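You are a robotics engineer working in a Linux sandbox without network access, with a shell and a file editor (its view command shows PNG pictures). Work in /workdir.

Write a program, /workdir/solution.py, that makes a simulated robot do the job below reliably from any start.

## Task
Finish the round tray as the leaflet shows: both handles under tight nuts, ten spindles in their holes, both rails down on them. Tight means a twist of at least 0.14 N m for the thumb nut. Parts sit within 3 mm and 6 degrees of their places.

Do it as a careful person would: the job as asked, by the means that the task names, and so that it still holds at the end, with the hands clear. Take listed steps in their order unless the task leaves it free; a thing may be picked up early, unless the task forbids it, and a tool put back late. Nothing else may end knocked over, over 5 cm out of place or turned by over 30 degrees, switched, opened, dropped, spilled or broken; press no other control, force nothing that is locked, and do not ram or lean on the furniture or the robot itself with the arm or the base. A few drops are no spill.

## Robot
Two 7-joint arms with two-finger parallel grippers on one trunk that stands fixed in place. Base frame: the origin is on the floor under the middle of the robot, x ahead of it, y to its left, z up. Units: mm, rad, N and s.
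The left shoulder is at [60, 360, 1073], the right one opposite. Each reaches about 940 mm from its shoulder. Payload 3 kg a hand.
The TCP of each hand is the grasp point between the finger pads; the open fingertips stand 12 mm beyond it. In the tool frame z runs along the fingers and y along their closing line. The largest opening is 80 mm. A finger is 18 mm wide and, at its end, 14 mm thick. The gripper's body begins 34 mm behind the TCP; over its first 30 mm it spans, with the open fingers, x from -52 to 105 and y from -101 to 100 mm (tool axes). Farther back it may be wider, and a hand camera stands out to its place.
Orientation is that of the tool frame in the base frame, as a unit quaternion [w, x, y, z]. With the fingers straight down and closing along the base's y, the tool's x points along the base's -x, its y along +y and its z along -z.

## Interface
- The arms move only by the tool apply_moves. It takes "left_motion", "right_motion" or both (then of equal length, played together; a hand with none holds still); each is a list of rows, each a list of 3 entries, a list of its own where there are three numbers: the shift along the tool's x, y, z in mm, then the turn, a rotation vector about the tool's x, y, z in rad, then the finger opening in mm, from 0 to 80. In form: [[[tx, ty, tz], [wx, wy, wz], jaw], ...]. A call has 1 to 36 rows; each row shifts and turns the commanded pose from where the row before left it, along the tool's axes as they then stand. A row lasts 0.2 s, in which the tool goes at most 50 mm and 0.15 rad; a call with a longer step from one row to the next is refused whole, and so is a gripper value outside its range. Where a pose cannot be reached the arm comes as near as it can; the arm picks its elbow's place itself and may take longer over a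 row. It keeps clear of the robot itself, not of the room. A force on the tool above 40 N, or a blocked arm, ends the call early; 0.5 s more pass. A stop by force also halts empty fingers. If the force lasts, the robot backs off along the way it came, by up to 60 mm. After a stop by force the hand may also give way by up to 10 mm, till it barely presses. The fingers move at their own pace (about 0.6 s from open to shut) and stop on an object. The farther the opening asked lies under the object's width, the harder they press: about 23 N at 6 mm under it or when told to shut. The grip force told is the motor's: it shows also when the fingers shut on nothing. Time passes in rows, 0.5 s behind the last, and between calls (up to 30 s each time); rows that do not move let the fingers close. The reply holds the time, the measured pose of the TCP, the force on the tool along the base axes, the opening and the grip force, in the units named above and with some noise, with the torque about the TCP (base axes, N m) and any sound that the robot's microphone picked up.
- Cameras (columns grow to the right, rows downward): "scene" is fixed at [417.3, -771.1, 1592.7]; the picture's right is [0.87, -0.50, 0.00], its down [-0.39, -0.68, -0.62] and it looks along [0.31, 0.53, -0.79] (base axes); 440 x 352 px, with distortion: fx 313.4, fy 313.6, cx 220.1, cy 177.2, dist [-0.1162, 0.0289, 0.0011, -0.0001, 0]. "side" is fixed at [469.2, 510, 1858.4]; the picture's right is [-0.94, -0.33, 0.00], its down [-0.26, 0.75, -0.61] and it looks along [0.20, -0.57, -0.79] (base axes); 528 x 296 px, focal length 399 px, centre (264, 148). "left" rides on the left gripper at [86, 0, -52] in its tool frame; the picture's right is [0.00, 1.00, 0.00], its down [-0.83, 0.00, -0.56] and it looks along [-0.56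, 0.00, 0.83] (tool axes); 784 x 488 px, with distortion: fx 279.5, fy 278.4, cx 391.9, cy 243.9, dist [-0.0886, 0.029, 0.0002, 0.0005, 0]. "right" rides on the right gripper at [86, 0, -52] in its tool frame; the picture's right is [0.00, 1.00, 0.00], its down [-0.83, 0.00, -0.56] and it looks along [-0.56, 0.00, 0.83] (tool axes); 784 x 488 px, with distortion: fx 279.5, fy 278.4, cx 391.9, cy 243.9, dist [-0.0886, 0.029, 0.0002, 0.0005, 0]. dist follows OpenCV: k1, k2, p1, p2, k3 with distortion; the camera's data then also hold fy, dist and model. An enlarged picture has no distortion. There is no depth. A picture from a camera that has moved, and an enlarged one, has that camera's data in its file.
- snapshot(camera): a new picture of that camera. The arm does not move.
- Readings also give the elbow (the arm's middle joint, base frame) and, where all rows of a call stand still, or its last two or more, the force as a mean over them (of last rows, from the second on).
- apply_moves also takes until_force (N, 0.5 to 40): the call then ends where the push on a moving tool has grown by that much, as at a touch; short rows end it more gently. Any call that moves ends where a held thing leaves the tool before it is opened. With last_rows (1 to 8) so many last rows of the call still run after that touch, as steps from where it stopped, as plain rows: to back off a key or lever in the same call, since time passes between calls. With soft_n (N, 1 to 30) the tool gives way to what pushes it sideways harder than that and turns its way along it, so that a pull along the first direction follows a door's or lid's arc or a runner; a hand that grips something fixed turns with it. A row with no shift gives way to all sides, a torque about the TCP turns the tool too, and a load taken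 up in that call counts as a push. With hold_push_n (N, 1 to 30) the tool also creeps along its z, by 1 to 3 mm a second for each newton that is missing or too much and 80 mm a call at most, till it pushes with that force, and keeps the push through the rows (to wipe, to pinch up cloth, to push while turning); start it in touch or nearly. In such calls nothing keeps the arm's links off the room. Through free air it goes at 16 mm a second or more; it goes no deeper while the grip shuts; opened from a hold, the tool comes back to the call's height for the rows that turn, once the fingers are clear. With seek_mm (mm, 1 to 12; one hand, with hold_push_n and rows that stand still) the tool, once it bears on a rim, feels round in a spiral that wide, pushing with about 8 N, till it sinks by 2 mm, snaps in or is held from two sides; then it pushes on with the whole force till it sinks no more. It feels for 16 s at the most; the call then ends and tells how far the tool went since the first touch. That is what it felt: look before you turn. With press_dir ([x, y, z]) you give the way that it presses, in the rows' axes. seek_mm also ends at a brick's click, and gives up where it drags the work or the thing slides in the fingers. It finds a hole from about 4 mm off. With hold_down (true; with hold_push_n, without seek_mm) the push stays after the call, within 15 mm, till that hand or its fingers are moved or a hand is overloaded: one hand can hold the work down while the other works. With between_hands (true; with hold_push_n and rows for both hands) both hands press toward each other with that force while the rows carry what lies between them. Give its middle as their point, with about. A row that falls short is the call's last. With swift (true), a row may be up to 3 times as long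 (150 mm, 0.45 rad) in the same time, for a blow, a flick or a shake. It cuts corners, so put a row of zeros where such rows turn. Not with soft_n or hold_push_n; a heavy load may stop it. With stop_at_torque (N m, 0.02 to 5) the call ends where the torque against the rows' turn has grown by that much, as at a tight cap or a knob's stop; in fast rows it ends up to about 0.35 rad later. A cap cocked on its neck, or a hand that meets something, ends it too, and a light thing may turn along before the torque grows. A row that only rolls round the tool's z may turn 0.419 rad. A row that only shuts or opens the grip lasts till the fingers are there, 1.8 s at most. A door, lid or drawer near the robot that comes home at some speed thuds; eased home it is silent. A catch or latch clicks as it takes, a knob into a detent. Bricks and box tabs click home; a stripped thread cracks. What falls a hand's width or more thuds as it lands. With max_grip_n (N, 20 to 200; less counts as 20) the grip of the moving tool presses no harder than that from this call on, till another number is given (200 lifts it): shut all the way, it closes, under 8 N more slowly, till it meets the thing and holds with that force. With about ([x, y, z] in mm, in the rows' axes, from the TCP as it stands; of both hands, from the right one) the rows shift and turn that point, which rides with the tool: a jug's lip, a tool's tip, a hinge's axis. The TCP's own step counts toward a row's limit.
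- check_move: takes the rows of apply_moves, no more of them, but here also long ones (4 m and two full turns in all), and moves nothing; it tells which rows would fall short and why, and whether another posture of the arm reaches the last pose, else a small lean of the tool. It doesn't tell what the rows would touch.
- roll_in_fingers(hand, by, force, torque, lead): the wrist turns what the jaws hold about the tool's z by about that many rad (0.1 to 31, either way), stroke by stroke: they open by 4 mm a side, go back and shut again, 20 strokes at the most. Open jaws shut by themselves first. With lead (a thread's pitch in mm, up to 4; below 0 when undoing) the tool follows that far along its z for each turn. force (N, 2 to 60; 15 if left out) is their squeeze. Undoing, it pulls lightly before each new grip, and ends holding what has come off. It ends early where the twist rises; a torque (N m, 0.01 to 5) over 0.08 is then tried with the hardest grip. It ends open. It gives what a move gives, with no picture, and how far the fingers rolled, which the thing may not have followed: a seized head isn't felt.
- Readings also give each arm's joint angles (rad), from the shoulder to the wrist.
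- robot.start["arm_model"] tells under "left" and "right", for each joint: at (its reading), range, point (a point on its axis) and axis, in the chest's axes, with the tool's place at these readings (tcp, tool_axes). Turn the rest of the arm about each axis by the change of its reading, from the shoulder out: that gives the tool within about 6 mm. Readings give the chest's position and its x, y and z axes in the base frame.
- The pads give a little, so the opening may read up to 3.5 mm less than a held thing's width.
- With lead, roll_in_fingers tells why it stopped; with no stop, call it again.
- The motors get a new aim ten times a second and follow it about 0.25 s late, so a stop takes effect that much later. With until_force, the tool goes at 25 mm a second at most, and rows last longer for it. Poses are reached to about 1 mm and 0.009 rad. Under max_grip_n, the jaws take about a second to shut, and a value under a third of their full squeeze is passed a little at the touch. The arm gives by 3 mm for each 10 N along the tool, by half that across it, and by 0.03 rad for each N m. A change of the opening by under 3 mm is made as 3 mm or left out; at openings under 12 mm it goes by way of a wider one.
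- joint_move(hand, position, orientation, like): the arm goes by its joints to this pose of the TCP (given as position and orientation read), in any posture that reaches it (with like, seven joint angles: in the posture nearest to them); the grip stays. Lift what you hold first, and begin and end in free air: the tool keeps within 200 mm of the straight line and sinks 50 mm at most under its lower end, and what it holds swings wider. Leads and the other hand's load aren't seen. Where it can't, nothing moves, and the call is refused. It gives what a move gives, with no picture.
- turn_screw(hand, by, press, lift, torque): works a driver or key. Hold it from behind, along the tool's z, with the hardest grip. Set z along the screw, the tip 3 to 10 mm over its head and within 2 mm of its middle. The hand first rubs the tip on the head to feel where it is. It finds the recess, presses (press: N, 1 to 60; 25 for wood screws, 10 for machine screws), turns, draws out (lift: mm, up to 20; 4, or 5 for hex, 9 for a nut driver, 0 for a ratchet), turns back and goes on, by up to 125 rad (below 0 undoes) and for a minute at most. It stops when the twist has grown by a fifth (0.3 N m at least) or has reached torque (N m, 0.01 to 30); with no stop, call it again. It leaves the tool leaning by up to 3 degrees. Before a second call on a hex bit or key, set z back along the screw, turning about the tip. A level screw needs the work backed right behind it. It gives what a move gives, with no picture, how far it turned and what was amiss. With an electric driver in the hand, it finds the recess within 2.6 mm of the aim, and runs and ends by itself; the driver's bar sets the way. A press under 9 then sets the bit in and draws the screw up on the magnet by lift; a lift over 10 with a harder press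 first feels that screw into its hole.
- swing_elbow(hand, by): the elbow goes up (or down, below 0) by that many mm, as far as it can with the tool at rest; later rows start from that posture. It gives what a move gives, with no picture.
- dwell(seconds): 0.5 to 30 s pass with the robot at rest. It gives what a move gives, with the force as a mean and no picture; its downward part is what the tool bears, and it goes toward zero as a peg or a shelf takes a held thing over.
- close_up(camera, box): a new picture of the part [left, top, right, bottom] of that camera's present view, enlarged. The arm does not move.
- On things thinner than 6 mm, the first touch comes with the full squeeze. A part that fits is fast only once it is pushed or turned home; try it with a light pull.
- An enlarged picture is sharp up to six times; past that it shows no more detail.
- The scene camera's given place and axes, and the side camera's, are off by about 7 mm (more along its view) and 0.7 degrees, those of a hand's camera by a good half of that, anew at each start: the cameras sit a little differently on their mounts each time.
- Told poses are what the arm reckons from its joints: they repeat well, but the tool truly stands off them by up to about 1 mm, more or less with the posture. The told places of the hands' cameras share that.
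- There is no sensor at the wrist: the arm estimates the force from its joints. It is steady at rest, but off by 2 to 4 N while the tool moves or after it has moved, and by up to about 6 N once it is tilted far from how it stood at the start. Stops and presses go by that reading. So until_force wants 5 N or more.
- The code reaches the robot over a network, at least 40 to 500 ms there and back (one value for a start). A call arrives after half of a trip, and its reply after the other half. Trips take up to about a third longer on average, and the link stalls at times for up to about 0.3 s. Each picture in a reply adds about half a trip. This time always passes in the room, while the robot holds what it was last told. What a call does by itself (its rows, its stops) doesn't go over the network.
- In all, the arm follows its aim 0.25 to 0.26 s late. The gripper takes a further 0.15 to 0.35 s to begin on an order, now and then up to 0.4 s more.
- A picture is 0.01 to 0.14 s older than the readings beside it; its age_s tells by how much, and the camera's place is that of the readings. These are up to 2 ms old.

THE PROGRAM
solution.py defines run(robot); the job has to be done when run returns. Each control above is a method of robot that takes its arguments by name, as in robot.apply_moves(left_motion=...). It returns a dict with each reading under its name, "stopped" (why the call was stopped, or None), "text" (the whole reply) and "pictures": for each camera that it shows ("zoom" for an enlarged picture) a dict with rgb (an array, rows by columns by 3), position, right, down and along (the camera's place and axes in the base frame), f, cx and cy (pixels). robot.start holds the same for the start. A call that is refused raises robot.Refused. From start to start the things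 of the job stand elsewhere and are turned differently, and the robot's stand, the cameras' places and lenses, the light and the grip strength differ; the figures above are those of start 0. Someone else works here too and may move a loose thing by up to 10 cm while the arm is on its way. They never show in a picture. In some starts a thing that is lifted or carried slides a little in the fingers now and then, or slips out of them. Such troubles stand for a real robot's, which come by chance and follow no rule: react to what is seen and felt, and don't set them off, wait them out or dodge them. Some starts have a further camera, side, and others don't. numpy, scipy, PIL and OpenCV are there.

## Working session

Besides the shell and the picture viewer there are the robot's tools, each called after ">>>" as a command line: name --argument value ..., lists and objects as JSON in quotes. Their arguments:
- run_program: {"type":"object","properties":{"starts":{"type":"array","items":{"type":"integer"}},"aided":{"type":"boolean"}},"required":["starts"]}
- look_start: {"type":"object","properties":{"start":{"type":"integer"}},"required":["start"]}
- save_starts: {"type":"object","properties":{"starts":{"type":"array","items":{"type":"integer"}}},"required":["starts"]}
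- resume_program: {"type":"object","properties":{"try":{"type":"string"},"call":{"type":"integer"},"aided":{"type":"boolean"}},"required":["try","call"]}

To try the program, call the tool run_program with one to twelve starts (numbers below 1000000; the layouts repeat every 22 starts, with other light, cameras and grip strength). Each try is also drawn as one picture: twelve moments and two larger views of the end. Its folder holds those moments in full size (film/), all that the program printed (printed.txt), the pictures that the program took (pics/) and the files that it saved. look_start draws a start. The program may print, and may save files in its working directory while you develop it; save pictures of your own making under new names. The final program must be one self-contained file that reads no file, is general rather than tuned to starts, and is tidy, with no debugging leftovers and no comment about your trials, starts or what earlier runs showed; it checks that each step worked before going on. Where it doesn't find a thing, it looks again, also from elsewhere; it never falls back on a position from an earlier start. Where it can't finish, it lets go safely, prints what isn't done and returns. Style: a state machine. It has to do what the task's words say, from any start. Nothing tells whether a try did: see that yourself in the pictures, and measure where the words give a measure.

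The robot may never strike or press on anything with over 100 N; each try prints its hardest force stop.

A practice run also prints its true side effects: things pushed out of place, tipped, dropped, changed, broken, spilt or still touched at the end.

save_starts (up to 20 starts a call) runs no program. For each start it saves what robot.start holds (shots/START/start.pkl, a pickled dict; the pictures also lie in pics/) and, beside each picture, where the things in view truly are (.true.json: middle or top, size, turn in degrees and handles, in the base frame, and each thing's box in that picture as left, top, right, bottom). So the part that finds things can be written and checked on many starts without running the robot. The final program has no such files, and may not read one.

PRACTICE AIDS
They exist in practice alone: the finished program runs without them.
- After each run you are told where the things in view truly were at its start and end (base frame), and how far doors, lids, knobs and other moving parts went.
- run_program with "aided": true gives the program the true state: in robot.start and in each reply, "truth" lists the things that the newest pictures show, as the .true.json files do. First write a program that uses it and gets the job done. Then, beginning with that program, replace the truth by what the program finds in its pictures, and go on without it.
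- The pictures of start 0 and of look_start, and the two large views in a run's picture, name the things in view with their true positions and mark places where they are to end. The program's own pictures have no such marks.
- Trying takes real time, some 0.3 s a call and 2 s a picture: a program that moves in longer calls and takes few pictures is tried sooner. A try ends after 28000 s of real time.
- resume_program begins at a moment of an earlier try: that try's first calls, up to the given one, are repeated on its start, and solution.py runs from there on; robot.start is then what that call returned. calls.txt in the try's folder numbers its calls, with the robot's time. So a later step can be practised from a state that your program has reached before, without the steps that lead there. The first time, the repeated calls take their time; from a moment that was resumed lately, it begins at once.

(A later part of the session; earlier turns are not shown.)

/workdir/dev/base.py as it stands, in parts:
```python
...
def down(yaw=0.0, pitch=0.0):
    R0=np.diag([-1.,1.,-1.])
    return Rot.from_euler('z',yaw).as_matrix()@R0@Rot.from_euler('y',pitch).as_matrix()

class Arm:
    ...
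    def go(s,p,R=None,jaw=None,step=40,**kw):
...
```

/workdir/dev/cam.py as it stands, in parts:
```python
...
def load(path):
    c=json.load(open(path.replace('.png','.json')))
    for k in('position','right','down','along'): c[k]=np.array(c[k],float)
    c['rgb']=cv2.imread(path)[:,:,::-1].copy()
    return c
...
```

View /tmp/a.png

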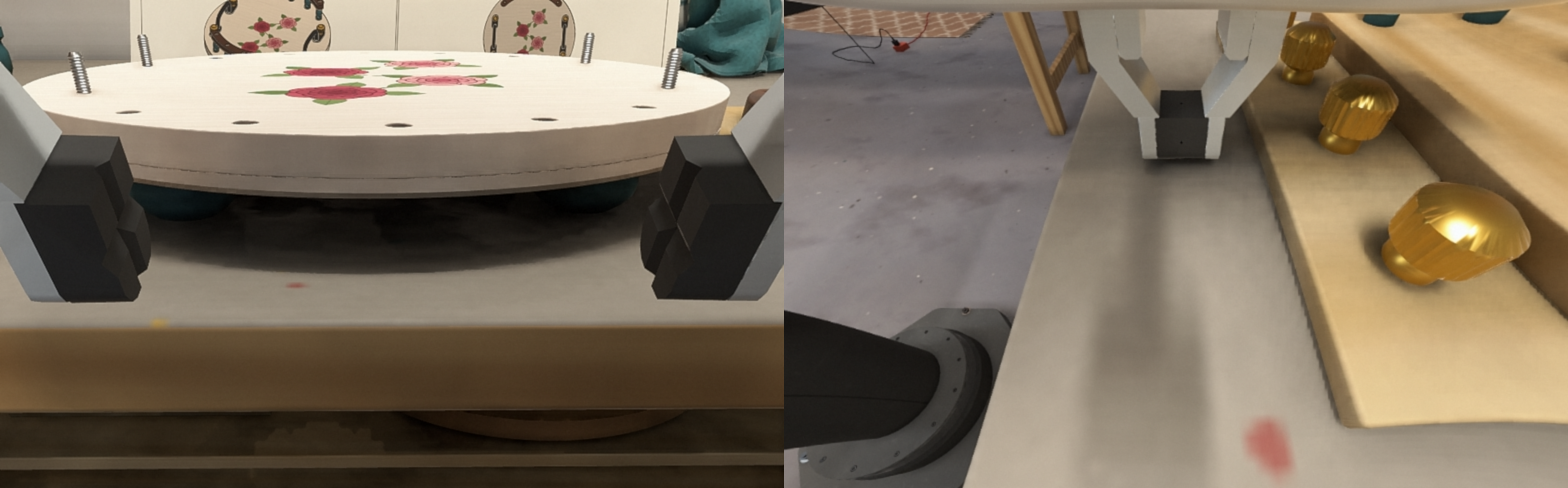

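```bash
cd /workdir; cat > dev/p1.py <<'E'
def run(robot):
    R=Arm(robot,'right'); L=Arm(robot,'left')
    L.go([400,420,1050],down())
    log=[]
    def snap(tag,box=None):
        rep=robot.snapshot(camera='right') if box is None else robot.close_up(camera='right',box=box)
        p=list(rep['pictures'].values())[0]
        log.append((tag,p,R.p.copy(),R.rep['right_orientation'],R.w))
    def zoom_at(tag,P,half):
        c=log[-1][1] if 'dist' in log[-1][1] else [l for l in log if 'dist' in l[1]][-1][1]
        d=np.array(P)-c['position']; z=d@c['along']
        u=c['cx']+c['f']*(d@c['right'])/z; v=c['cy']+c['f']*(d@c['down'])/z
        snap(tag,[int(max(0,u-half*1.6)),int(max(0,v-half)),int(min(784,u+half*1.6)),int(min(488,v+half))])
    for yaw in (-1.5,-0.75,0,0.8,1.6,2.4,3.2):
        R.go([740,-260,940],down(yaw)); snap('tray')
    for yaw,t,p in ((3.14,0.5,[740,-260,900]),(1.57,0.5,[740,-280,900]),(0,0.5,[740,-260,900]),(-1.5,0.5,[740,-240,900])):
        R.go(p,down(yaw,t)); snap('tray')
    R.go([740,-260,940],down(0))
    for yaw in (-1.5,0,1.6,3.1):
        R.go([765,-570,870],down(yaw,0.45)); snap('rails')
        zoom_at('rail',[760,-490,743],110); zoom_at('handle',[767,-620,732],100)
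    R.go([740,-260,940],down(3.1))
    for yaw in (3.1,1.6,0.3):
        R.go([700,20,870],down(yaw,0.3)); snap('holder')
    # side views of a spindle and a nut
    R.go([640,40,850],down(0.6))
    R.go([690,90,810],down(0.6)); snap('sp'); zoom_at('sp',[707,108,762],55)
    R.go([640,40,850],down(0.6))
    R.go([600,60,850],down(0.0))
    R.go([650,117,775],down(0.0)); snap('nut'); zoom_at('nut',[654,117,740],45)
    R.go([650,117,850],down(0.0))
    R.go([700,-260,850],down(0.0))
    R.go([700,-260,790],down(0.0)); 
    for j in (80,40,16,0):
        R.go(R.p,jaw=j); R.go(R.p,jaw=j); snap('jaw'); snap('jaw',[220,270,560,480])
    R.go([630,-265,790],down(0.0),jaw=80); snap('hole'); zoom_at('hole',[612,-264,758],42)
    R.go([630,-265,900])
    pickle.dump(log,open('geo0.pkl','wb'))
E
cat dev/base.py dev/p1.py > solution.py
```

```text
(no output)
```

>>> run_program --starts '[0]' --aided true

```text
start 0: the program crashed; ended at 62 s after 51 calls; force stops 0; side effects: none; picture: runs/007_start0/film.png
truly, at the start (base frame, mm): rose tray board middle [757.0, -256.0, 747.0], turned -87.0 degrees; spindle middle [872.0, 112.0, 758.0], turned -89.0 degrees; spindle middle [874.0, 47.0, 758.0], turned -89.0 degrees; spindle middle [875.0, -18.0, 758.0], turned -89.0 degrees; spindle middle [817.0, 111.0, 758.0], turned -89.0 degrees; spindle middle [819.0, 46.0, 758.0], turned -89.0 degrees; spindle middle [820.0, -19.0, 758.0], turned -89.0 degrees; spindle middle [762.0, 109.0, 758.0], turned -89.0 degrees; spindle middle [764.0, 44.0, 758.0], turned -89.0 degrees; spindle middle [765.0, -21.0, 758.0], turned -89.0 degrees; spindle middle [707.0, 108.0, 758.0], turned -89.0 degrees; curved rail middle [760.0, -493.0, 736.0], turned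 4.0 degrees; bow handle middle [767.0, -600.0, 748.0], turned -86.0 degrees; curved rail middle [764.0, -545.0, 736.0], turned 4.0 degrees; bow handle middle [770.0, -645.0, 748.0], turned -86.0 degrees; thumb nut middle [654.0, 117.0, 739.0], turned 1.0 degrees
truly, at the end (base frame, mm): rose tray board middle [757.0, -256.0, 747.0], turned -87.0 degrees; spindle middle [872.0, 112.0, 758.0], turned -89.0 degrees; spindle middle [874.0, 47.0, 758.0], turned -89.0 degrees; spindle middle [875.0, -18.0, 758.0], turned -89.0 degrees; spindle middle [817.0, 111.0, 758.0], turned -89.0 degrees; spindle middle [819.0, 46.0, 758.0], turned -89.0 degrees; spindle middle [820.0, -19.0, 758.0], turned -89.0 degrees; spindle middle [762.0, 109.0, 758.0], turned -89.0 degrees; spindle middle [764.0, 44.0, 758.0], turned -89.0 degrees; spindle middle [765.0, -21.0, 758.0], turned -89.0 degrees; spindle middle [707.0, 108.0, 758.0], turned -89.0 degrees; curved rail middle [760.0, -493.0, 736.0], turned 4.0 degrees; bow handle middle [767.0, -600.0, 748.0], turned -86.0 degrees; curved rail middle [764.0, -545.0, 736.0], turned 4.0 degrees; bow handle middle [770.0, -645.0, 748.0], turned -86.0 degrees; thumb nut middle [654.0, 117.0, 739.0], turned 1.0 degrees
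 [ 0.05 -0.14 -0.04] w 79.9 None [] 41.5
right go [ 765 -570  870] -> [ 764.2 -570.   868.3] rot err [ 0.464 -0.004 -0.955] f [ 1.  -0.1  0.5] t [ 0.17 -0.09 -0.03] w 79.9 None [] 44.4
right go [ 765 -570  870] -> [ 763.7 -569.2  868.4] rot err [ 1.155e+00  1.000e-03 -2.382e+00] f [ 0.6 -0.6  0.5] t [ 0.16 -0.12 -0.07] w 79.9 None [] 46.6
right go [ 765 -570  870] -> [ 765.3 -569.9  871.1] rot err [-0.    -0.    -0.006] f [-0.5 -0.5  3.8] t [ 0.06 -0.2   0.07] w 79.9 None [] 52.4
right go [ 740 -260  940] -> [ 763.6 -563.2  871.8] rot err [-0.001 -0.438  0.001] f [-1.3 -1.   2.3] t [-0.06 -0.16  0.01] w 79.9 None [] 54.8
right go [700  20 870] -> [ 763.  -556.9  871.9] rot err [-0.001 -0.138  0.   ] f [-1.1 -0.6  2.8] t [-0.05 -0.18 -0.08] w 79.9 None [] 55.8
right go [700  20 870] -> [ 762.6 -556.2  872.5] rot err [-0.546 -0.118  1.399] f [-2.1 -0.6  1.7] t [-0.1  -0.33 -0.13] w 79.9 None [] 57.2
right go [700  20 870] -> [ 762.6 -556.2  872.3] rot err [-1.02  -0.036  2.609] f [-2.  -0.8  1.7] t [-0.09 -0.32 -0.12] w 79.9 None [] 58.6
right go [640  40 850] -> [ 762.6 -556.2  872.3] rot err [-0.555 -0.185  2.448] f [-1.9 -0.8  1.7] t [-0.09 -0.32 -0.12] w 79.9 None [] 60.0
right go [690  90 810] -> [ 762.6 -556.2  872.3] rot err [-0.555 -0.185  2.448] f [-2.  -0.7  1.7] t [-0.09 -0.31 -0.13] w 79.9 None [] 61.0
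Traceback (most recent call last):
  File "solution.py", line 60, in run
    R.go([690,90,810],down(0.6)); snap('sp'); zoom_at('sp',[707,108,762],55)
                                              ~~~~~~~^^^^^^^^^^^^^^^^^^^^^^^
  File "solution.py", line 46, in zoom_at
    snap(tag,[int(max(0,u-half*1.6)),int(max(0,v-half)),int(min(784,u+half*1.6)),int(min(488,v+half))])
    ~~~~^^^^^^^^^^^^^^^^^^^^^^^^^^^^^^^^^^^^^^^^^^^^^^^^^^^^^^^^^^^^^^^^^^^^^^^^^^^^^^^^^^^^^^^^^^^^^^^
  File "solution.py", line 39, in snap
    rep=robot.snapshot(camera='right') if box is None else robot.close_up(camera='right',box=box)
                                                           ~~~~~~~~~~~~~~^^^^^^^^^^^^^^^^^^^^^^^^
Refused: -390 is not a number from 0 to 784
```

```bash
cd /workdir/runs/007_start0; ls; python3 -c "
import cv2,pickle,numpy as np
log=pickle.load(open('geo0.pkl','rb'))
print([(i,l[0]) for i,l in enumerate(log)])
def sheet(idx,name,cols=3,s=0.75):
    ims=[]
    for i in idx:
        im=cv2.resize(log[i][1]['rgb'][:,:,::-1],(int(784*s),int(488*s)),interpolation=cv2.INTER_AREA); cv2.putText(im,str(i),(5,25),0,1,(0,0,255),2); ims.append(im)
    while len(ims)%cols: ims.append(ims[0]*0)
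    cv2.imwrite(name,np.vstack([np.hstack(ims[k:k+cols]) for k in range(0,len(ims),cols)]))
sheet(range(11),'/tmp/a.png',3,0.6)
sheet(range(11,23),'/tmp/b.png',3,0.7)
sheet([23,24,25,27,29,39,31,35,37],'/tmp/c.png',3,0.8)
"
```

```text
calls.txt
film
film.png
pics
printed.txt
solution.pyTraceback (most recent call last):
  File "<string>", line 3, in <module>
    log=pickle.load(open('geo0.pkl','rb'))
                    ~~~~^^^^^^^^^^^^^^^^^
FileNotFoundError: [Errno 2] No such file or directory: 'geo0.pkl'
```

View /tmp/a.png

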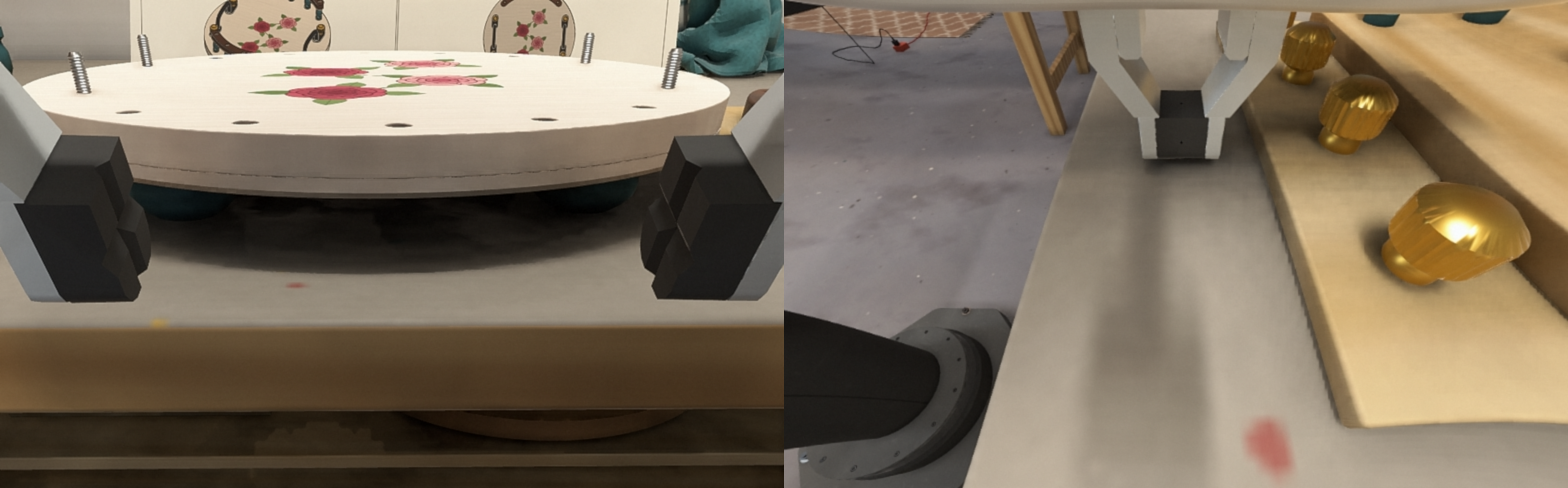

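View /tmp/b.png

```text
The path /tmp/b.png does not exist. Please provide a valid path.
```

View /tmp/c.png

```text
The path /tmp/c.png does not exist. Please provide a valid path.
```

View /workdir/runs/007_start0/film.png

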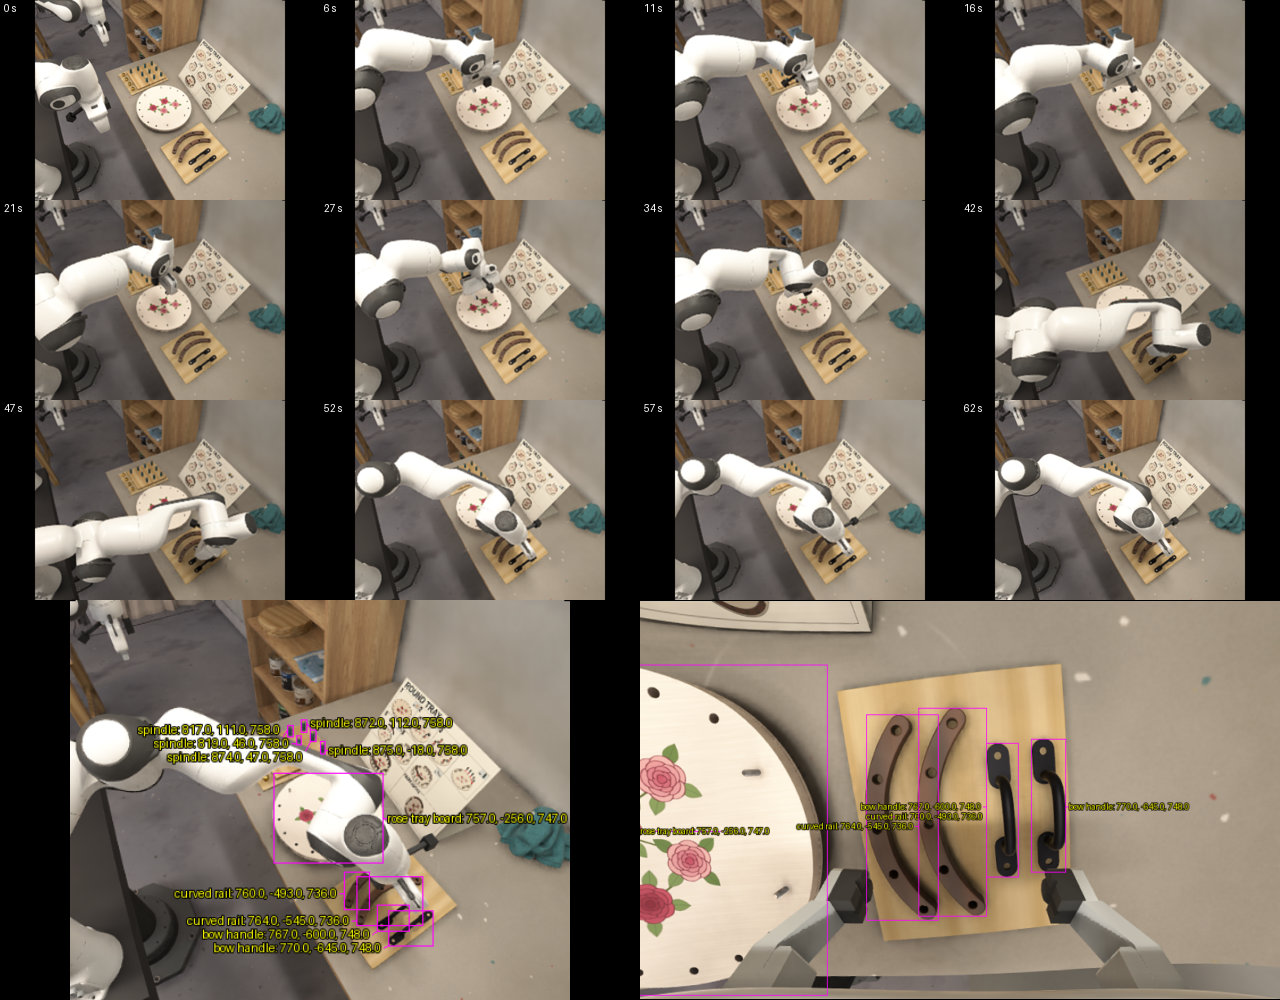

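```bash
cd /workdir; cat > dev/base.py <<'E'
import numpy as np, cv2, pickle
from scipy.spatial.transform import Rotation as Rot
np.set_printoptions(precision=2,suppress=True)
R0=np.diag([-1.,1.,-1.])
def qmat(q): return Rot.from_quat([q[1],q[2],q[3],q[0]]).as_matrix()
def attitude(yaw,lean=(0,0)):
    # lean: horizontal vector (rad) toward which the fingers point
    return Rot.from_rotvec([lean[1],-lean[0],0]).as_matrix()@Rot.from_euler('z',yaw).as_matrix()@R0
def split(R):
    z=R[:,2]; h=np.hypot(z[0],z[1]); a=np.arctan2(h,-z[2])
    lean=z[:2]/max(h,1e-9)*a
    M=Rot.from_rotvec([lean[1],-lean[0],0]).as_matrix().T@R@R0
    yaw=np.arctan2(M[1,0],M[0,0])
    if yaw<-2.2: yaw+=2*np.pi
    return yaw,lean
class Arm:
    def __init__(s,robot,side):
        s.r=robot; s.side=side; s.ap=None; s.upd(robot.start); s.jaw=80. if s.w>70 else max(0,s.w-8)
    def upd(s,rep,sync=True):
        s.rep=rep
        s.p=np.array(rep[s.side+'_position'],float); s.R=qmat(rep[s.side+'_orientation'])
        s.f=np.array(rep[s.side+'_ft_force']); s.t=np.array(rep[s.side+'_ft_torque']); s.w=rep[s.side+'_width']
        s.q=np.array(rep[s.side+'_joint angles']); s.g=rep[s.side+'_grip_force']
        if sync or np.linalg.norm(s.ap-s.p)>2.5: s.ap=s.p.copy(); s.aR=s.R.copy()
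        else:
            s.ap=(s.ap+s.p)/2; s.aR=s.aR@Rot.from_rotvec(Rot.from_matrix(s.aR.T@s.R).as_rotvec()/2).as_matrix()
    def go(s,p=None,yaw=None,lean=None,jaw=None,step=40,still=0,quiet=False,**kw):
        y0,l0=split(s.aR)
        p=s.ap if p is None else np.array(p,float)
        yaw=y0 if yaw is None else yaw; lean=l0 if lean is None else np.array(lean,float)
        if jaw is not None:s.jaw=jaw
        n=int(max(1,np.ceil(np.linalg.norm(p-s.ap)/step),np.ceil((abs(yaw-y0)+np.linalg.norm(lean-l0))/0.14)))
        rows=[];pc,Rc=s.ap,s.aR
        for i in range(1,n+1):
            t=i/n; pn=s.ap+(p-s.ap)*t; Rn=attitude(y0+(yaw-y0)*t,l0+(lean-l0)*t)
            rows.append([(Rc.T@(pn-pc)).tolist(),Rot.from_matrix(Rc.T@Rn).as_rotvec().tolist(),float(s.jaw)]); pc,Rc=pn,Rn
        rows+=[[[0,0,0],[0,0,0],float(s.jaw)]]*still
        for i in range(0,len(rows),36):
            rep=s.r.apply_moves(**{s.side+'_motion':rows[i:i+36]},**kw)
            if rep['stopped']: break
        s.ap,s.aR=pc,Rc
        s.upd(rep,sync=bool(rep['stopped']) or 'hold_push_n' in kw or 'soft_n' in kw)
        extra=[l for l in rep['text'].split('\n') if not l.startswith(('left_','right_','chest','clock','right joints','left joints'))]
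        if not quiet: print(s.side[0],'go',p,'->',s.p,'rerr',Rot.from_matrix(s.R.T@Rc).as_rotvec()*57.3,'f',s.f,'t',s.t,'w',s.w,s.g,'q',s.q,rep['stopped'],extra,rep['clock'])
        return rep
def project(c,P):
    K=np.array([[c['f'],0,c['cx']],[0,c.get('fy',c['f']),c['cy']],[0,0,1.]])
    d=(np.array(P,float).reshape(-1,3)-c['position'])@np.array([c['right'],c['down'],c['along']]).T
    return cv2.projectPoints(d,np.zeros(3),np.zeros(3),K,np.array(c.get('dist',np.zeros(5)),float))[0].reshape(-1,2)
class Log:
    def __init__(s,robot,R,name): s.r=robot;s.R=R;s.log=[];s.name=name; s.c0=robot.start['pictures'].get('right')
    def snap(s,tag,box=None):
        rep=s.r.snapshot(camera='right') if box is None else s.r.close_up(camera='right',box=box)
        p=list(rep['pictures'].values())[0]
        if box is None: s.c0=p
        s.log.append((tag,p,s.R.p.copy(),s.R.rep['right_orientation'],s.R.w))
        pickle.dump(s.log,open(s.name,'wb'))
        return p
    def zoom(s,tag,P,half):
        u,v=project(s.c0,P)[0]
        u=np.clip(u,half*1.6,784-half*1.6); v=np.clip(v,half,488-half)
        return s.snap(tag,[int(u-half*1.6),int(v-half),int(u+half*1.6),int(v+half)])
E
cat > dev/p1.py <<'E'
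def run(robot):
    R=Arm(robot,'right'); L=Arm(robot,'left')
    L.go([400,420,1050],0)
    G=Log(robot,R,'geo0.pkl')
    for yaw in (-1.5,-0.75,0,0.8,1.6,2.4,3.2):
        R.go([740,-260,940],yaw,(0,0)); G.snap('tray')
    R.go([740,-260,900],3.14,(0.5,0)); G.snap('tray')
    R.go([700,-260,900],3.14,(0,0)); G.snap('tray')
    R.go([700,-260,900],1.57,(0,0));
    R.go([700,-290,900],1.57,(0,-0.3)); G.snap('tray')
    R.go([740,-290,900],0,(0,0)); G.snap('tray')
    for yaw in (-1.5,0,1.6,3.1):
        R.go([765,-560,870],yaw); G.snap('rails')
        G.zoom('rail',[760,-490,743],130); G.zoom('handle',[767,-620,732],110)
    R.go([700,-260,940],3.1)
    R.go([700,20,870],3.6,(0.25,0.15)); G.snap('holder')
    for yaw in (2,0.3):
        R.go([680,20,870],yaw,(0,0)); G.snap('holder')
    R.go([640,40,850],0.6)
    R.go([685,90,810],0.6); G.snap('sp'); G.zoom('sp',[707,108,762],55)
    R.go([640,40,850],0.6)
    R.go([600,60,850],0.0)
    R.go([635,117,775],0.0); G.snap('nut'); G.zoom('nut',[654,117,740],45)
    R.go([635,117,850],0.0)
    R.go([640,-260,850],0.0)
    R.go([640,-265,790],0.0); 
    for j in (80,40,16,0):
        R.go(jaw=j); G.snap('jaw'); G.snap('jaw',[220,270,560,480])
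    R.go([630,-265,790],0,jaw=80); G.snap('hole'); G.zoom('hole',[612,-264,758],42)
    R.go([630,-265,900])
E
cat dev/base.py dev/p1.py > solution.py
cat > dev/sheet.py <<'E'
import cv2,pickle,numpy as np,sys
def sheet(log,idx,name,cols=3,s=0.75):
    ims=[]
    for i in idx:
        im=cv2.resize(log[i][1]['rgb'][:,:,::-1],(int(784*s),int(488*s)),interpolation=cv2.INTER_AREA); cv2.putText(im,f'{i} {log[i][0]}',(5,25),0,0.8,(0,0,255),2); ims.append(im)
    while len(ims)%cols: ims.append(ims[0]*0)
    cv2.imwrite(name,np.vstack([np.hstack(ims[k:k+cols]) for k in range(0,len(ims),cols)]))
if __name__=='__main__':
    log=pickle.load(open(sys.argv[1],'rb'))
    idx=list(eval(sys.argv[2])) if sys.argv[2]!='all' else range(len(log))
    sheet(log,idx,sys.argv[3],int(sys.argv[4]) if len(sys.argv)>4 else 3,float(sys.argv[5]) if len(sys.argv)>5 else 0.7)
E
```

```text
(no output)
```

>>> run_program --starts '[0]' --aided true

```text
start 0: the program ran to its end; ended at 90 s after 75 calls; force stops 0; side effects: none; picture: runs/008_start0/film.png
truly, at the start (base frame, mm): rose tray board middle [757.0, -256.0, 747.0], turned -87.0 degrees; spindle middle [872.0, 112.0, 758.0], turned -89.0 degrees; spindle middle [874.0, 47.0, 758.0], turned -89.0 degrees; spindle middle [875.0, -18.0, 758.0], turned -89.0 degrees; spindle middle [817.0, 111.0, 758.0], turned -89.0 degrees; spindle middle [819.0, 46.0, 758.0], turned -89.0 degrees; spindle middle [820.0, -19.0, 758.0], turned -89.0 degrees; spindle middle [762.0, 109.0, 758.0], turned -89.0 degrees; spindle middle [764.0, 44.0, 758.0], turned -89.0 degrees; spindle middle [765.0, -21.0, 758.0], turned -89.0 degrees; spindle middle [707.0, 108.0, 758.0], turned -89.0 degrees; curved rail middle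 [760.0, -493.0, 736.0], turned 4.0 degrees; bow handle middle [767.0, -600.0, 748.0], turned -86.0 degrees; curved rail middle [764.0, -545.0, 736.0], turned 4.0 degrees; bow handle middle [770.0, -645.0, 748.0], turned -86.0 degrees; thumb nut middle [654.0, 117.0, 739.0], turned 1.0 degrees
truly, at the end (base frame, mm): rose tray board middle [757.0, -256.0, 747.0], turned -87.0 degrees; spindle middle [872.0, 112.0, 758.0], turned -89.0 degrees; spindle middle [874.0, 47.0, 758.0], turned -89.0 degrees; spindle middle [875.0, -18.0, 758.0], turned -89.0 degrees; spindle middle [817.0, 111.0, 758.0], turned -89.0 degrees; spindle middle [819.0, 46.0, 758.0], turned -89.0 degrees; spindle middle [820.0, -19.0, 758.0], turned -89.0 degrees; spindle middle [762.0, 109.0, 758.0], turned -89.0 degrees; spindle middle [764.0, 44.0, 758.0], turned -89.0 degrees; spindle middle [765.0, -21.0, 758.0], turned -89.0 degrees; spindle middle [707.0, 108.0, 758.0], turned -89.0 degrees; curved rail middle [760.0, -493.0, 736.0], turned 4.0 degrees; bow handle middle [767.0, -600.0, 748.0], turned -86.0 degrees; curved rail middle [764.0, -545.0, 736.0], turned 4.0 degrees; bow handle middle [770.0, -645.0, 748.0], turned -86.0 degrees; thumb nut middle [654.0, 117.0, 739.0], turned 1.0 degrees
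.24 -0.07] w 79.9 0.0 q [ 0.27  0.79  0.41  1.54 -0.38  0.89  0.21] None [] 65.6
r go [685.  90. 810.] -> [685.2  90.3 811.1] rerr [ 0.05 -0.26  0.17] f [-0.2 -0.6  0.7] t [ 0.08 -0.4   0.02] w 79.9 0.1 q [ 0.4   1.1   0.38  1.07 -0.39  1.04  0.18] None [] 66.8
r go [640.  40. 850.] -> [640.6  39.8 848.8] rerr [-0.08  0.2   0.17] f [ 0.2 -0.2  0.5] t [ 0.1  -0.07 -0.01] w 79.9 0.1 q [ 0.27  0.79  0.41  1.54 -0.38  0.88  0.21] None [] 68.8
r go [600.  60. 850.] -> [599.8  59.9 849.8] rerr [ 0.21  0.07 -0.34] f [ 0.4 -0.7  0.6] t [ 0.22 -0.17  0.04] w 79.9 0.1 q [ 0.38  0.72  0.33  1.66 -0.3   0.82  0.84] None [] 70.6
r go [635. 117. 775.] -> [634.5 116.5 775.4] rerr [-0.01 -0.08 -0.23] f [-0.5 -1.2  1.2] t [ 0.16 -0.27  0.03] w 79.9 0.0 q [ 0.49  1.05  0.28  1.24 -0.32  0.89  0.84] None [] 71.9
r go [635. 117. 850.] -> [634.2 116.8 849.3] rerr [ 0.11 -0.04 -0.23] f [-1.  -2.   0.2] t [ 0.12 -0.25 -0.05] w 79.9 0.1 q [ 0.48  0.91  0.3   1.29 -0.29  0.98  0.84] None [] 74.0
r go [ 640. -260.  850.] -> [ 641.4 -259.4  850. ] rerr [0.28 0.32 0.46] f [-0.7  0.1  1.6] t [-0.06 -0.15 -0.09] w 79.9 0.0 q [-0.12  0.47  0.29  2.07 -0.21  0.62  0.3 ] None [] 76.8
r go [ 640. -265.  790.] -> [ 640.9 -264.8  790.7] rerr [ 0.03 -0.18 -0.  ] f [ 0.1 -0.2  1.2] t [ 0.14 -0.16  0.03] w 79.9 0.1 q [-0.09  0.59  0.24  2.05 -0.26  0.53  0.34] None [] 78.0
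r go [ 640.45 -264.9   790.35] -> [ 640.9 -265.1  790.4] rerr [-0.1  -0.21 -0.  ] f [ 0.  -0.7  0.4] t [ 0.2  -0.19  0.01] w 79.9 0.0 q [-0.09  0.59  0.24  2.05 -0.26  0.53  0.34] None [] 78.9
r go [ 640.67 -265.    790.38] -> [ 640.9 -265.1  790.4] rerr [-0.05 -0.1  -0.  ] f [ 0.1 -0.6  0.4] t [ 0.19 -0.19  0.02] w 40.0 0.0 q [-0.09  0.59  0.24  2.05 -0.26  0.53  0.34] None [] 81.2
r go [ 640.79 -265.05  790.39] -> [ 640.9 -265.   790.3] rerr [-0.03 -0.05 -0.  ] f [ 0.1 -0.6  0.5] t [ 0.2  -0.18  0.01] w 16.0 0.1 q [-0.09  0.59  0.24  2.05 -0.26  0.53  0.34] None [] 83.4
r go [ 640.84 -265.02  790.34] -> [ 640.9 -265.   790.4] rerr [-0.01 -0.03 -0.  ] f [ 0.2 -0.6  0.5] t [ 0.19 -0.18  0.01] w 0.0 17.9 q [-0.09  0.59  0.24  2.05 -0.26  0.53  0.34] None [] 85.7
r go [ 630. -265.  790.] -> [ 629.4 -264.9  789.9] rerr [-0.01  0.1   0.  ] f [-0.2  0.1  1.2] t [ 0.16 -0.18  0.02] w 79.9 0.0 q [-0.09  0.57  0.24  2.09 -0.26  0.5   0.34] None [] 88.1
r go [ 630. -265.  900.] -> [ 629.9 -265.   899.7] rerr [0.11 0.05 0.  ] f [-0.5 -1.   0.9] t [ 0.2  -0.23 -0.08] w 79.9 0.1 q [-0.17  0.34  0.34  2.11 -0.17  0.71  0.28] None [] 90.3
```

```bash
cd /workdir/runs/008_start0; ls; cut -c1-220 printed.txt; python3 ../../dev/sheet.py geo0.pkl 'range(11,23)' /tmp/b.png;  python3 ../../dev/sheet.py geo0.pkl '[23,24,25,27,29,39,31,35,37]' /tmp/c.png 3 0.8
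```

```text
calls.txt
film
film.png
geo0.pkl
pics
printed.txt
solution.py
l go [ 400.  420. 1050.] -> [ 399.2  420.5 1049. ] rerr [-0.11  0.11  0.11] f [-1.5 -0.9 -1.7] t [ 0.05 -0.09 -0.07] w 79.9 0.0 q [ 0.06 -0.64 -0.23  2.72 -0.15  1.05 -0.05] None [] 2.5
r go [ 740. -260.  940.] -> [ 740.4 -258.9  940. ] rerr [0.16 0.01 0.08] f [-0.3 -1.   0.9] t [ 0.08 -0.15  0.04] w 79.9 0.1 q [ 0.07  0.56  0.1   1.62 -0.06  0.96  1.68] None [] 5.6
r go [ 740. -260.  940.] -> [ 739.8 -260.   939.6] rerr [0.08 0.21 0.05] f [ 0.1 -1.5 -0.4] t [ 0.18 -0.18 -0.05] w 79.9 0.1 q [-0.03  0.56  0.21  1.62 -0.14  0.96  0.98] None [] 8.0
r go [ 740. -260.  940.] -> [ 739.4 -259.5  939.9] rerr [-0.23 -0.23  0.46] f [-0.7 -0.6  0.6] t [ 0.13 -0.19  0.  ] w 79.9 0.1 q [-0.12  0.58  0.33  1.62 -0.22  0.98  0.27] None [] 10.4
r go [ 740. -260.  940.] -> [ 740.1 -260.5  940.1] rerr [-0.04  0.11 -0.15] f [-0.4 -1.3  0.4] t [ 0.2  -0.25 -0.02] w 79.9 0.1 q [-0.25  0.61  0.48  1.61 -0.32  0.99 -0.47] None [] 12.8
r go [ 740. -260.  940.] -> [ 739.8 -260.6  940. ] rerr [ 0.08 -0.08  0.03] f [-0.9 -0.9  1.2] t [ 0.06 -0.23 -0.03] w 79.9 0.1 q [-0.35  0.65  0.6   1.61 -0.42  1.02 -1.22] None [] 15.2
r go [ 740. -260.  940.] -> [ 739.6 -261.1  940.1] rerr [0.04 0.11 0.04] f [ 0.  -0.5  1.6] t [ 0.1  -0.07  0.  ] w 79.9 0.1 q [-0.46  0.7   0.75  1.6  -0.53  1.05 -1.96] None [] 17.6
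r go [ 740. -260.  940.] -> [ 740.1 -259.3  940. ] rerr [ 0.12 -0.11  0.09] f [-0.1 -0.4  0.8] t [-0.06 -0.13  0.02] w 79.9 0.1 q [-0.53  0.76  0.87  1.59 -0.64  1.09 -2.7 ] None [] 20.0
r go [ 740. -260.  900.] -> [ 739.6 -259.9  900.2] rerr [ 0.   -0.17 -0.38] f [-0.5 -0.2  2.2] t [ 0.   -0.03  0.04] w 79.9 0.0 q [-0.49  0.63  0.63  1.92 -1.15  0.36 -2.15] None [] 22.0
r go [ 700. -260.  900.] -> [ 700.2 -259.4  899.9] rerr [-0.23  0.46  0.09] f [ 1.4 -1.6  0.7] t [ 0.33 -0.02  0.09] w 79.9 0.0 q [-0.59  0.72  0.86  1.78 -0.65  0.96 -2.6 ] None [] 23.9
r go [ 700. -260.  900.] -> [ 700.3 -261.   899.4] rerr [-0.24  0.08 -0.12] f [-1.5 -0.4  0.6] t [ 0.11 -0.18 -0.05] w 79.9 0.1 q [-0.39  0.59  0.6   1.82 -0.43  0.86 -1.15] None [] 27.5
r go [ 700. -290.  900.] -> [ 700.1 -289.6  900.5] rerr [-0.25  0.2   0.09] f [-1.4 -0.7  0.9] t [ 0.13 -0.29  0.17] w 79.9 0.0 q [-0.23  0.57  0.47  1.77 -0.65  1.01 -1.  ] None [] 29.1
r go [ 740. -290.  900.] -> [ 740.1 -289.4  900.3] rerr [-0.23  0.11 -0.23] f [ 0.2 -0.2  1.3] t [ 0.12 -0.05 -0.09] w 79.9 0.1 q [-0.18  0.63  0.33  1.66 -0.25  0.9   0.26] None [] 33.1
r go [ 765. -560.  870.] -> [ 764.8 -560.1  869.5] rerr [-0.13 -0.2  -0.08] f [-0.4 -0.2  1. ] t [ 0.13 -0.14 -0.02] w 79.9 0.3 q [-0.26  0.81 -0.03  1.39  0.02  0.95  1.21] None [] 36.7
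r go [ 765. -560.  870.] -> [ 765.  -560.   870.2] rerr [-0.1  -0.22  0.23] f [-0.1  0.4  0.6] t [ 0.03 -0.21 -0.11] w 79.9 0.0 q [-0.46  0.82  0.25  1.38 -0.23  0.97 -0.17] None [] 41.1
r go [ 765. -560.  870.] -> [ 765.2 -559.7  869.9] rerr [ 0.21 -0.26  0.11] f [-1.5 -0.3  0.5] t [ 0.03 -0.39  0.  ] w 79.9 0.0 q [-0.65  0.89  0.53  1.36 -0.48  1.02 -1.64] None [] 45.6
r go [ 765. -560.  870.] -> [ 765.5 -559.5  869.4] rerr [ 0.14 -0.22  0.32] f [-0.2 -0.3  0.8] t [-0.02 -0.18 -0.07] w 79.9 0.1 q [-0.8   0.98  0.76  1.35 -0.71  1.09 -3.04] None [] 49.8
r go [ 700. -260.  940.] -> [ 700.4 -259.9  940.6] rerr [ 0.18 -0.11 -0.02] f [-0.5 -0.4  0.6] t [ 0.18 -0.14 -0.09] w 79.9 0.1 q [-0.64  0.67  0.93  1.77 -0.63  1.03 -2.56] None [] 53.5
r go [700.  20. 870.] -> [700.8  20.4 870.8] rerr [-0.14 -0.01 -0.24] f [-1.  -1.7  1.9] t [ 0.1  -0.18 -0.09] w 79.9 0.0 q [-0.13  0.96  0.83  1.56 -0.97  0.73 -2.54] None [] 55.9
r go [680.  20. 870.] -> [680.9  20.  870.9] rerr [ 0.1  -0.06 -0.19] f [-1.  -1.5  0.9] t [ 0.24 -0.19 -0.03] w 79.9 0.1 q [ 0.09  0.91  0.64  1.39 -0.58  1.03 -1.16] None [] 59.9
r go [680.  20. 870.] -> [680.7  19.8 870.8] rerr [ 0.13 -0.1  -0.17] f [-0.7 -1.   0.5] t [ 0.31 -0.25  0.12] w 79.9 0.2 q [ 0.27  0.82  0.36  1.41 -0.32  0.96  0.42] None [] 63.8
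r go [640.  40. 850.] -> [639.8  39.9 850.4] rerr [-0.33  0.07  0.32] f [-0.2 -0.5  1. ] t [ 0.06 -0.24 -0.07] w 79.9 0.0 q [ 0.27  0.79  0.41  1.54 -0.38  0.89  0.21] None [] 65.6
r go [685.  90. 810.] -> [685.2  90.3 811.1] rerr [ 0.05 -0.26  0.17] f [-0.2 -0.6  0.7] t [ 0.08 -0.4   0.02] w 79.9 0.1 q [ 0.4   1.1   0.38  1.07 -0.39  1.04  0.18] None [] 66.8
r go [640.  40. 850.] -> [640.6  39.8 848.8] rerr [-0.08  0.2   0.17] f [ 0.2 -0.2  0.5] t [ 0.1  -0.07 -0.01] w 79.9 0.1 q [ 0.27  0.79  0.41  1.54 -0.38  0.88  0.21] None [] 68.8
r go [600.  60. 850.] -> [599.8  59.9 849.8] rerr [ 0.21  0.07 -0.34] f [ 0.4 -0.7  0.6] t [ 0.22 -0.17  0.04] w 79.9 0.1 q [ 0.38  0.72  0.33  1.66 -0.3   0.82  0.84] None [] 70.6
r go [635. 117. 775.] -> [634.5 116.5 775.4] rerr [-0.01 -0.08 -0.23] f [-0.5 -1.2  1.2] t [ 0.16 -0.27  0.03] w 79.9 0.0 q [ 0.49  1.05  0.28  1.24 -0.32  0.89  0.84] None [] 71.9
r go [635. 117. 850.] -> [634.2 116.8 849.3] rerr [ 0.11 -0.04 -0.23] f [-1.  -2.   0.2] t [ 0.12 -0.25 -0.05] w 79.9 0.1 q [ 0.48  0.91  0.3   1.29 -0.29  0.98  0.84] None [] 74.0
r go [ 640. -260.  850.] -> [ 641.4 -259.4  850. ] rerr [0.28 0.32 0.46] f [-0.7  0.1  1.6] t [-0.06 -0.15 -0.09] w 79.9 0.0 q [-0.12  0.47  0.29  2.07 -0.21  0.62  0.3 ] None [] 76.8
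r go [ 640. -265.  790.] -> [ 640.9 -264.8  790.7] rerr [ 0.03 -0.18 -0.  ] f [ 0.1 -0.2  1.2] t [ 0.14 -0.16  0.03] w 79.9 0.1 q [-0.09  0.59  0.24  2.05 -0.26  0.53  0.34] None [] 78.0
r go [ 640.45 -264.9   790.35] -> [ 640.9 -265.1  790.4] rerr [-0.1  -0.21 -0.  ] f [ 0.  -0.7  0.4] t [ 0.2  -0.19  0.01] w 79.9 0.0 q [-0.09  0.59  0.24  2.05 -0.26  0.53  0.34] None [] 78.9
r go [ 640.67 -265.    790.38] -> [ 640.9 -265.1  790.4] rerr [-0.05 -0.1  -0.  ] f [ 0.1 -0.6  0.4] t [ 0.19 -0.19  0.02] w 40.0 0.0 q [-0.09  0.59  0.24  2.05 -0.26  0.53  0.34] None [] 81.2
r go [ 640.79 -265.05  790.39] -> [ 640.9 -265.   790.3] rerr [-0.03 -0.05 -0.  ] f [ 0.1 -0.6  0.5] t [ 0.2  -0.18  0.01] w 16.0 0.1 q [-0.09  0.59  0.24  2.05 -0.26  0.53  0.34] None [] 83.4
r go [ 640.84 -265.02  790.34] -> [ 640.9 -265.   790.4] rerr [-0.01 -0.03 -0.  ] f [ 0.2 -0.6  0.5] t [ 0.19 -0.18  0.01] w 0.0 17.9 q [-0.09  0.59  0.24  2.05 -0.26  0.53  0.34] None [] 85.7
r go [ 630. -265.  790.] -> [ 629.4 -264.9  789.9] rerr [-0.01  0.1   0.  ] f [-0.2  0.1  1.2] t [ 0.16 -0.18  0.02] w 79.9 0.0 q [-0.09  0.57  0.24  2.09 -0.26  0.5   0.34] None [] 88.1
r go [ 630. -265.  900.] -> [ 629.9 -265.   899.7] rerr [0.11 0.05 0.  ] f [-0.5 -1.   0.9] t [ 0.2  -0.23 -0.08] w 79.9 0.1 q [-0.17  0.34  0.34  2.11 -0.17  0.71  0.28] None [] 90.3
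```

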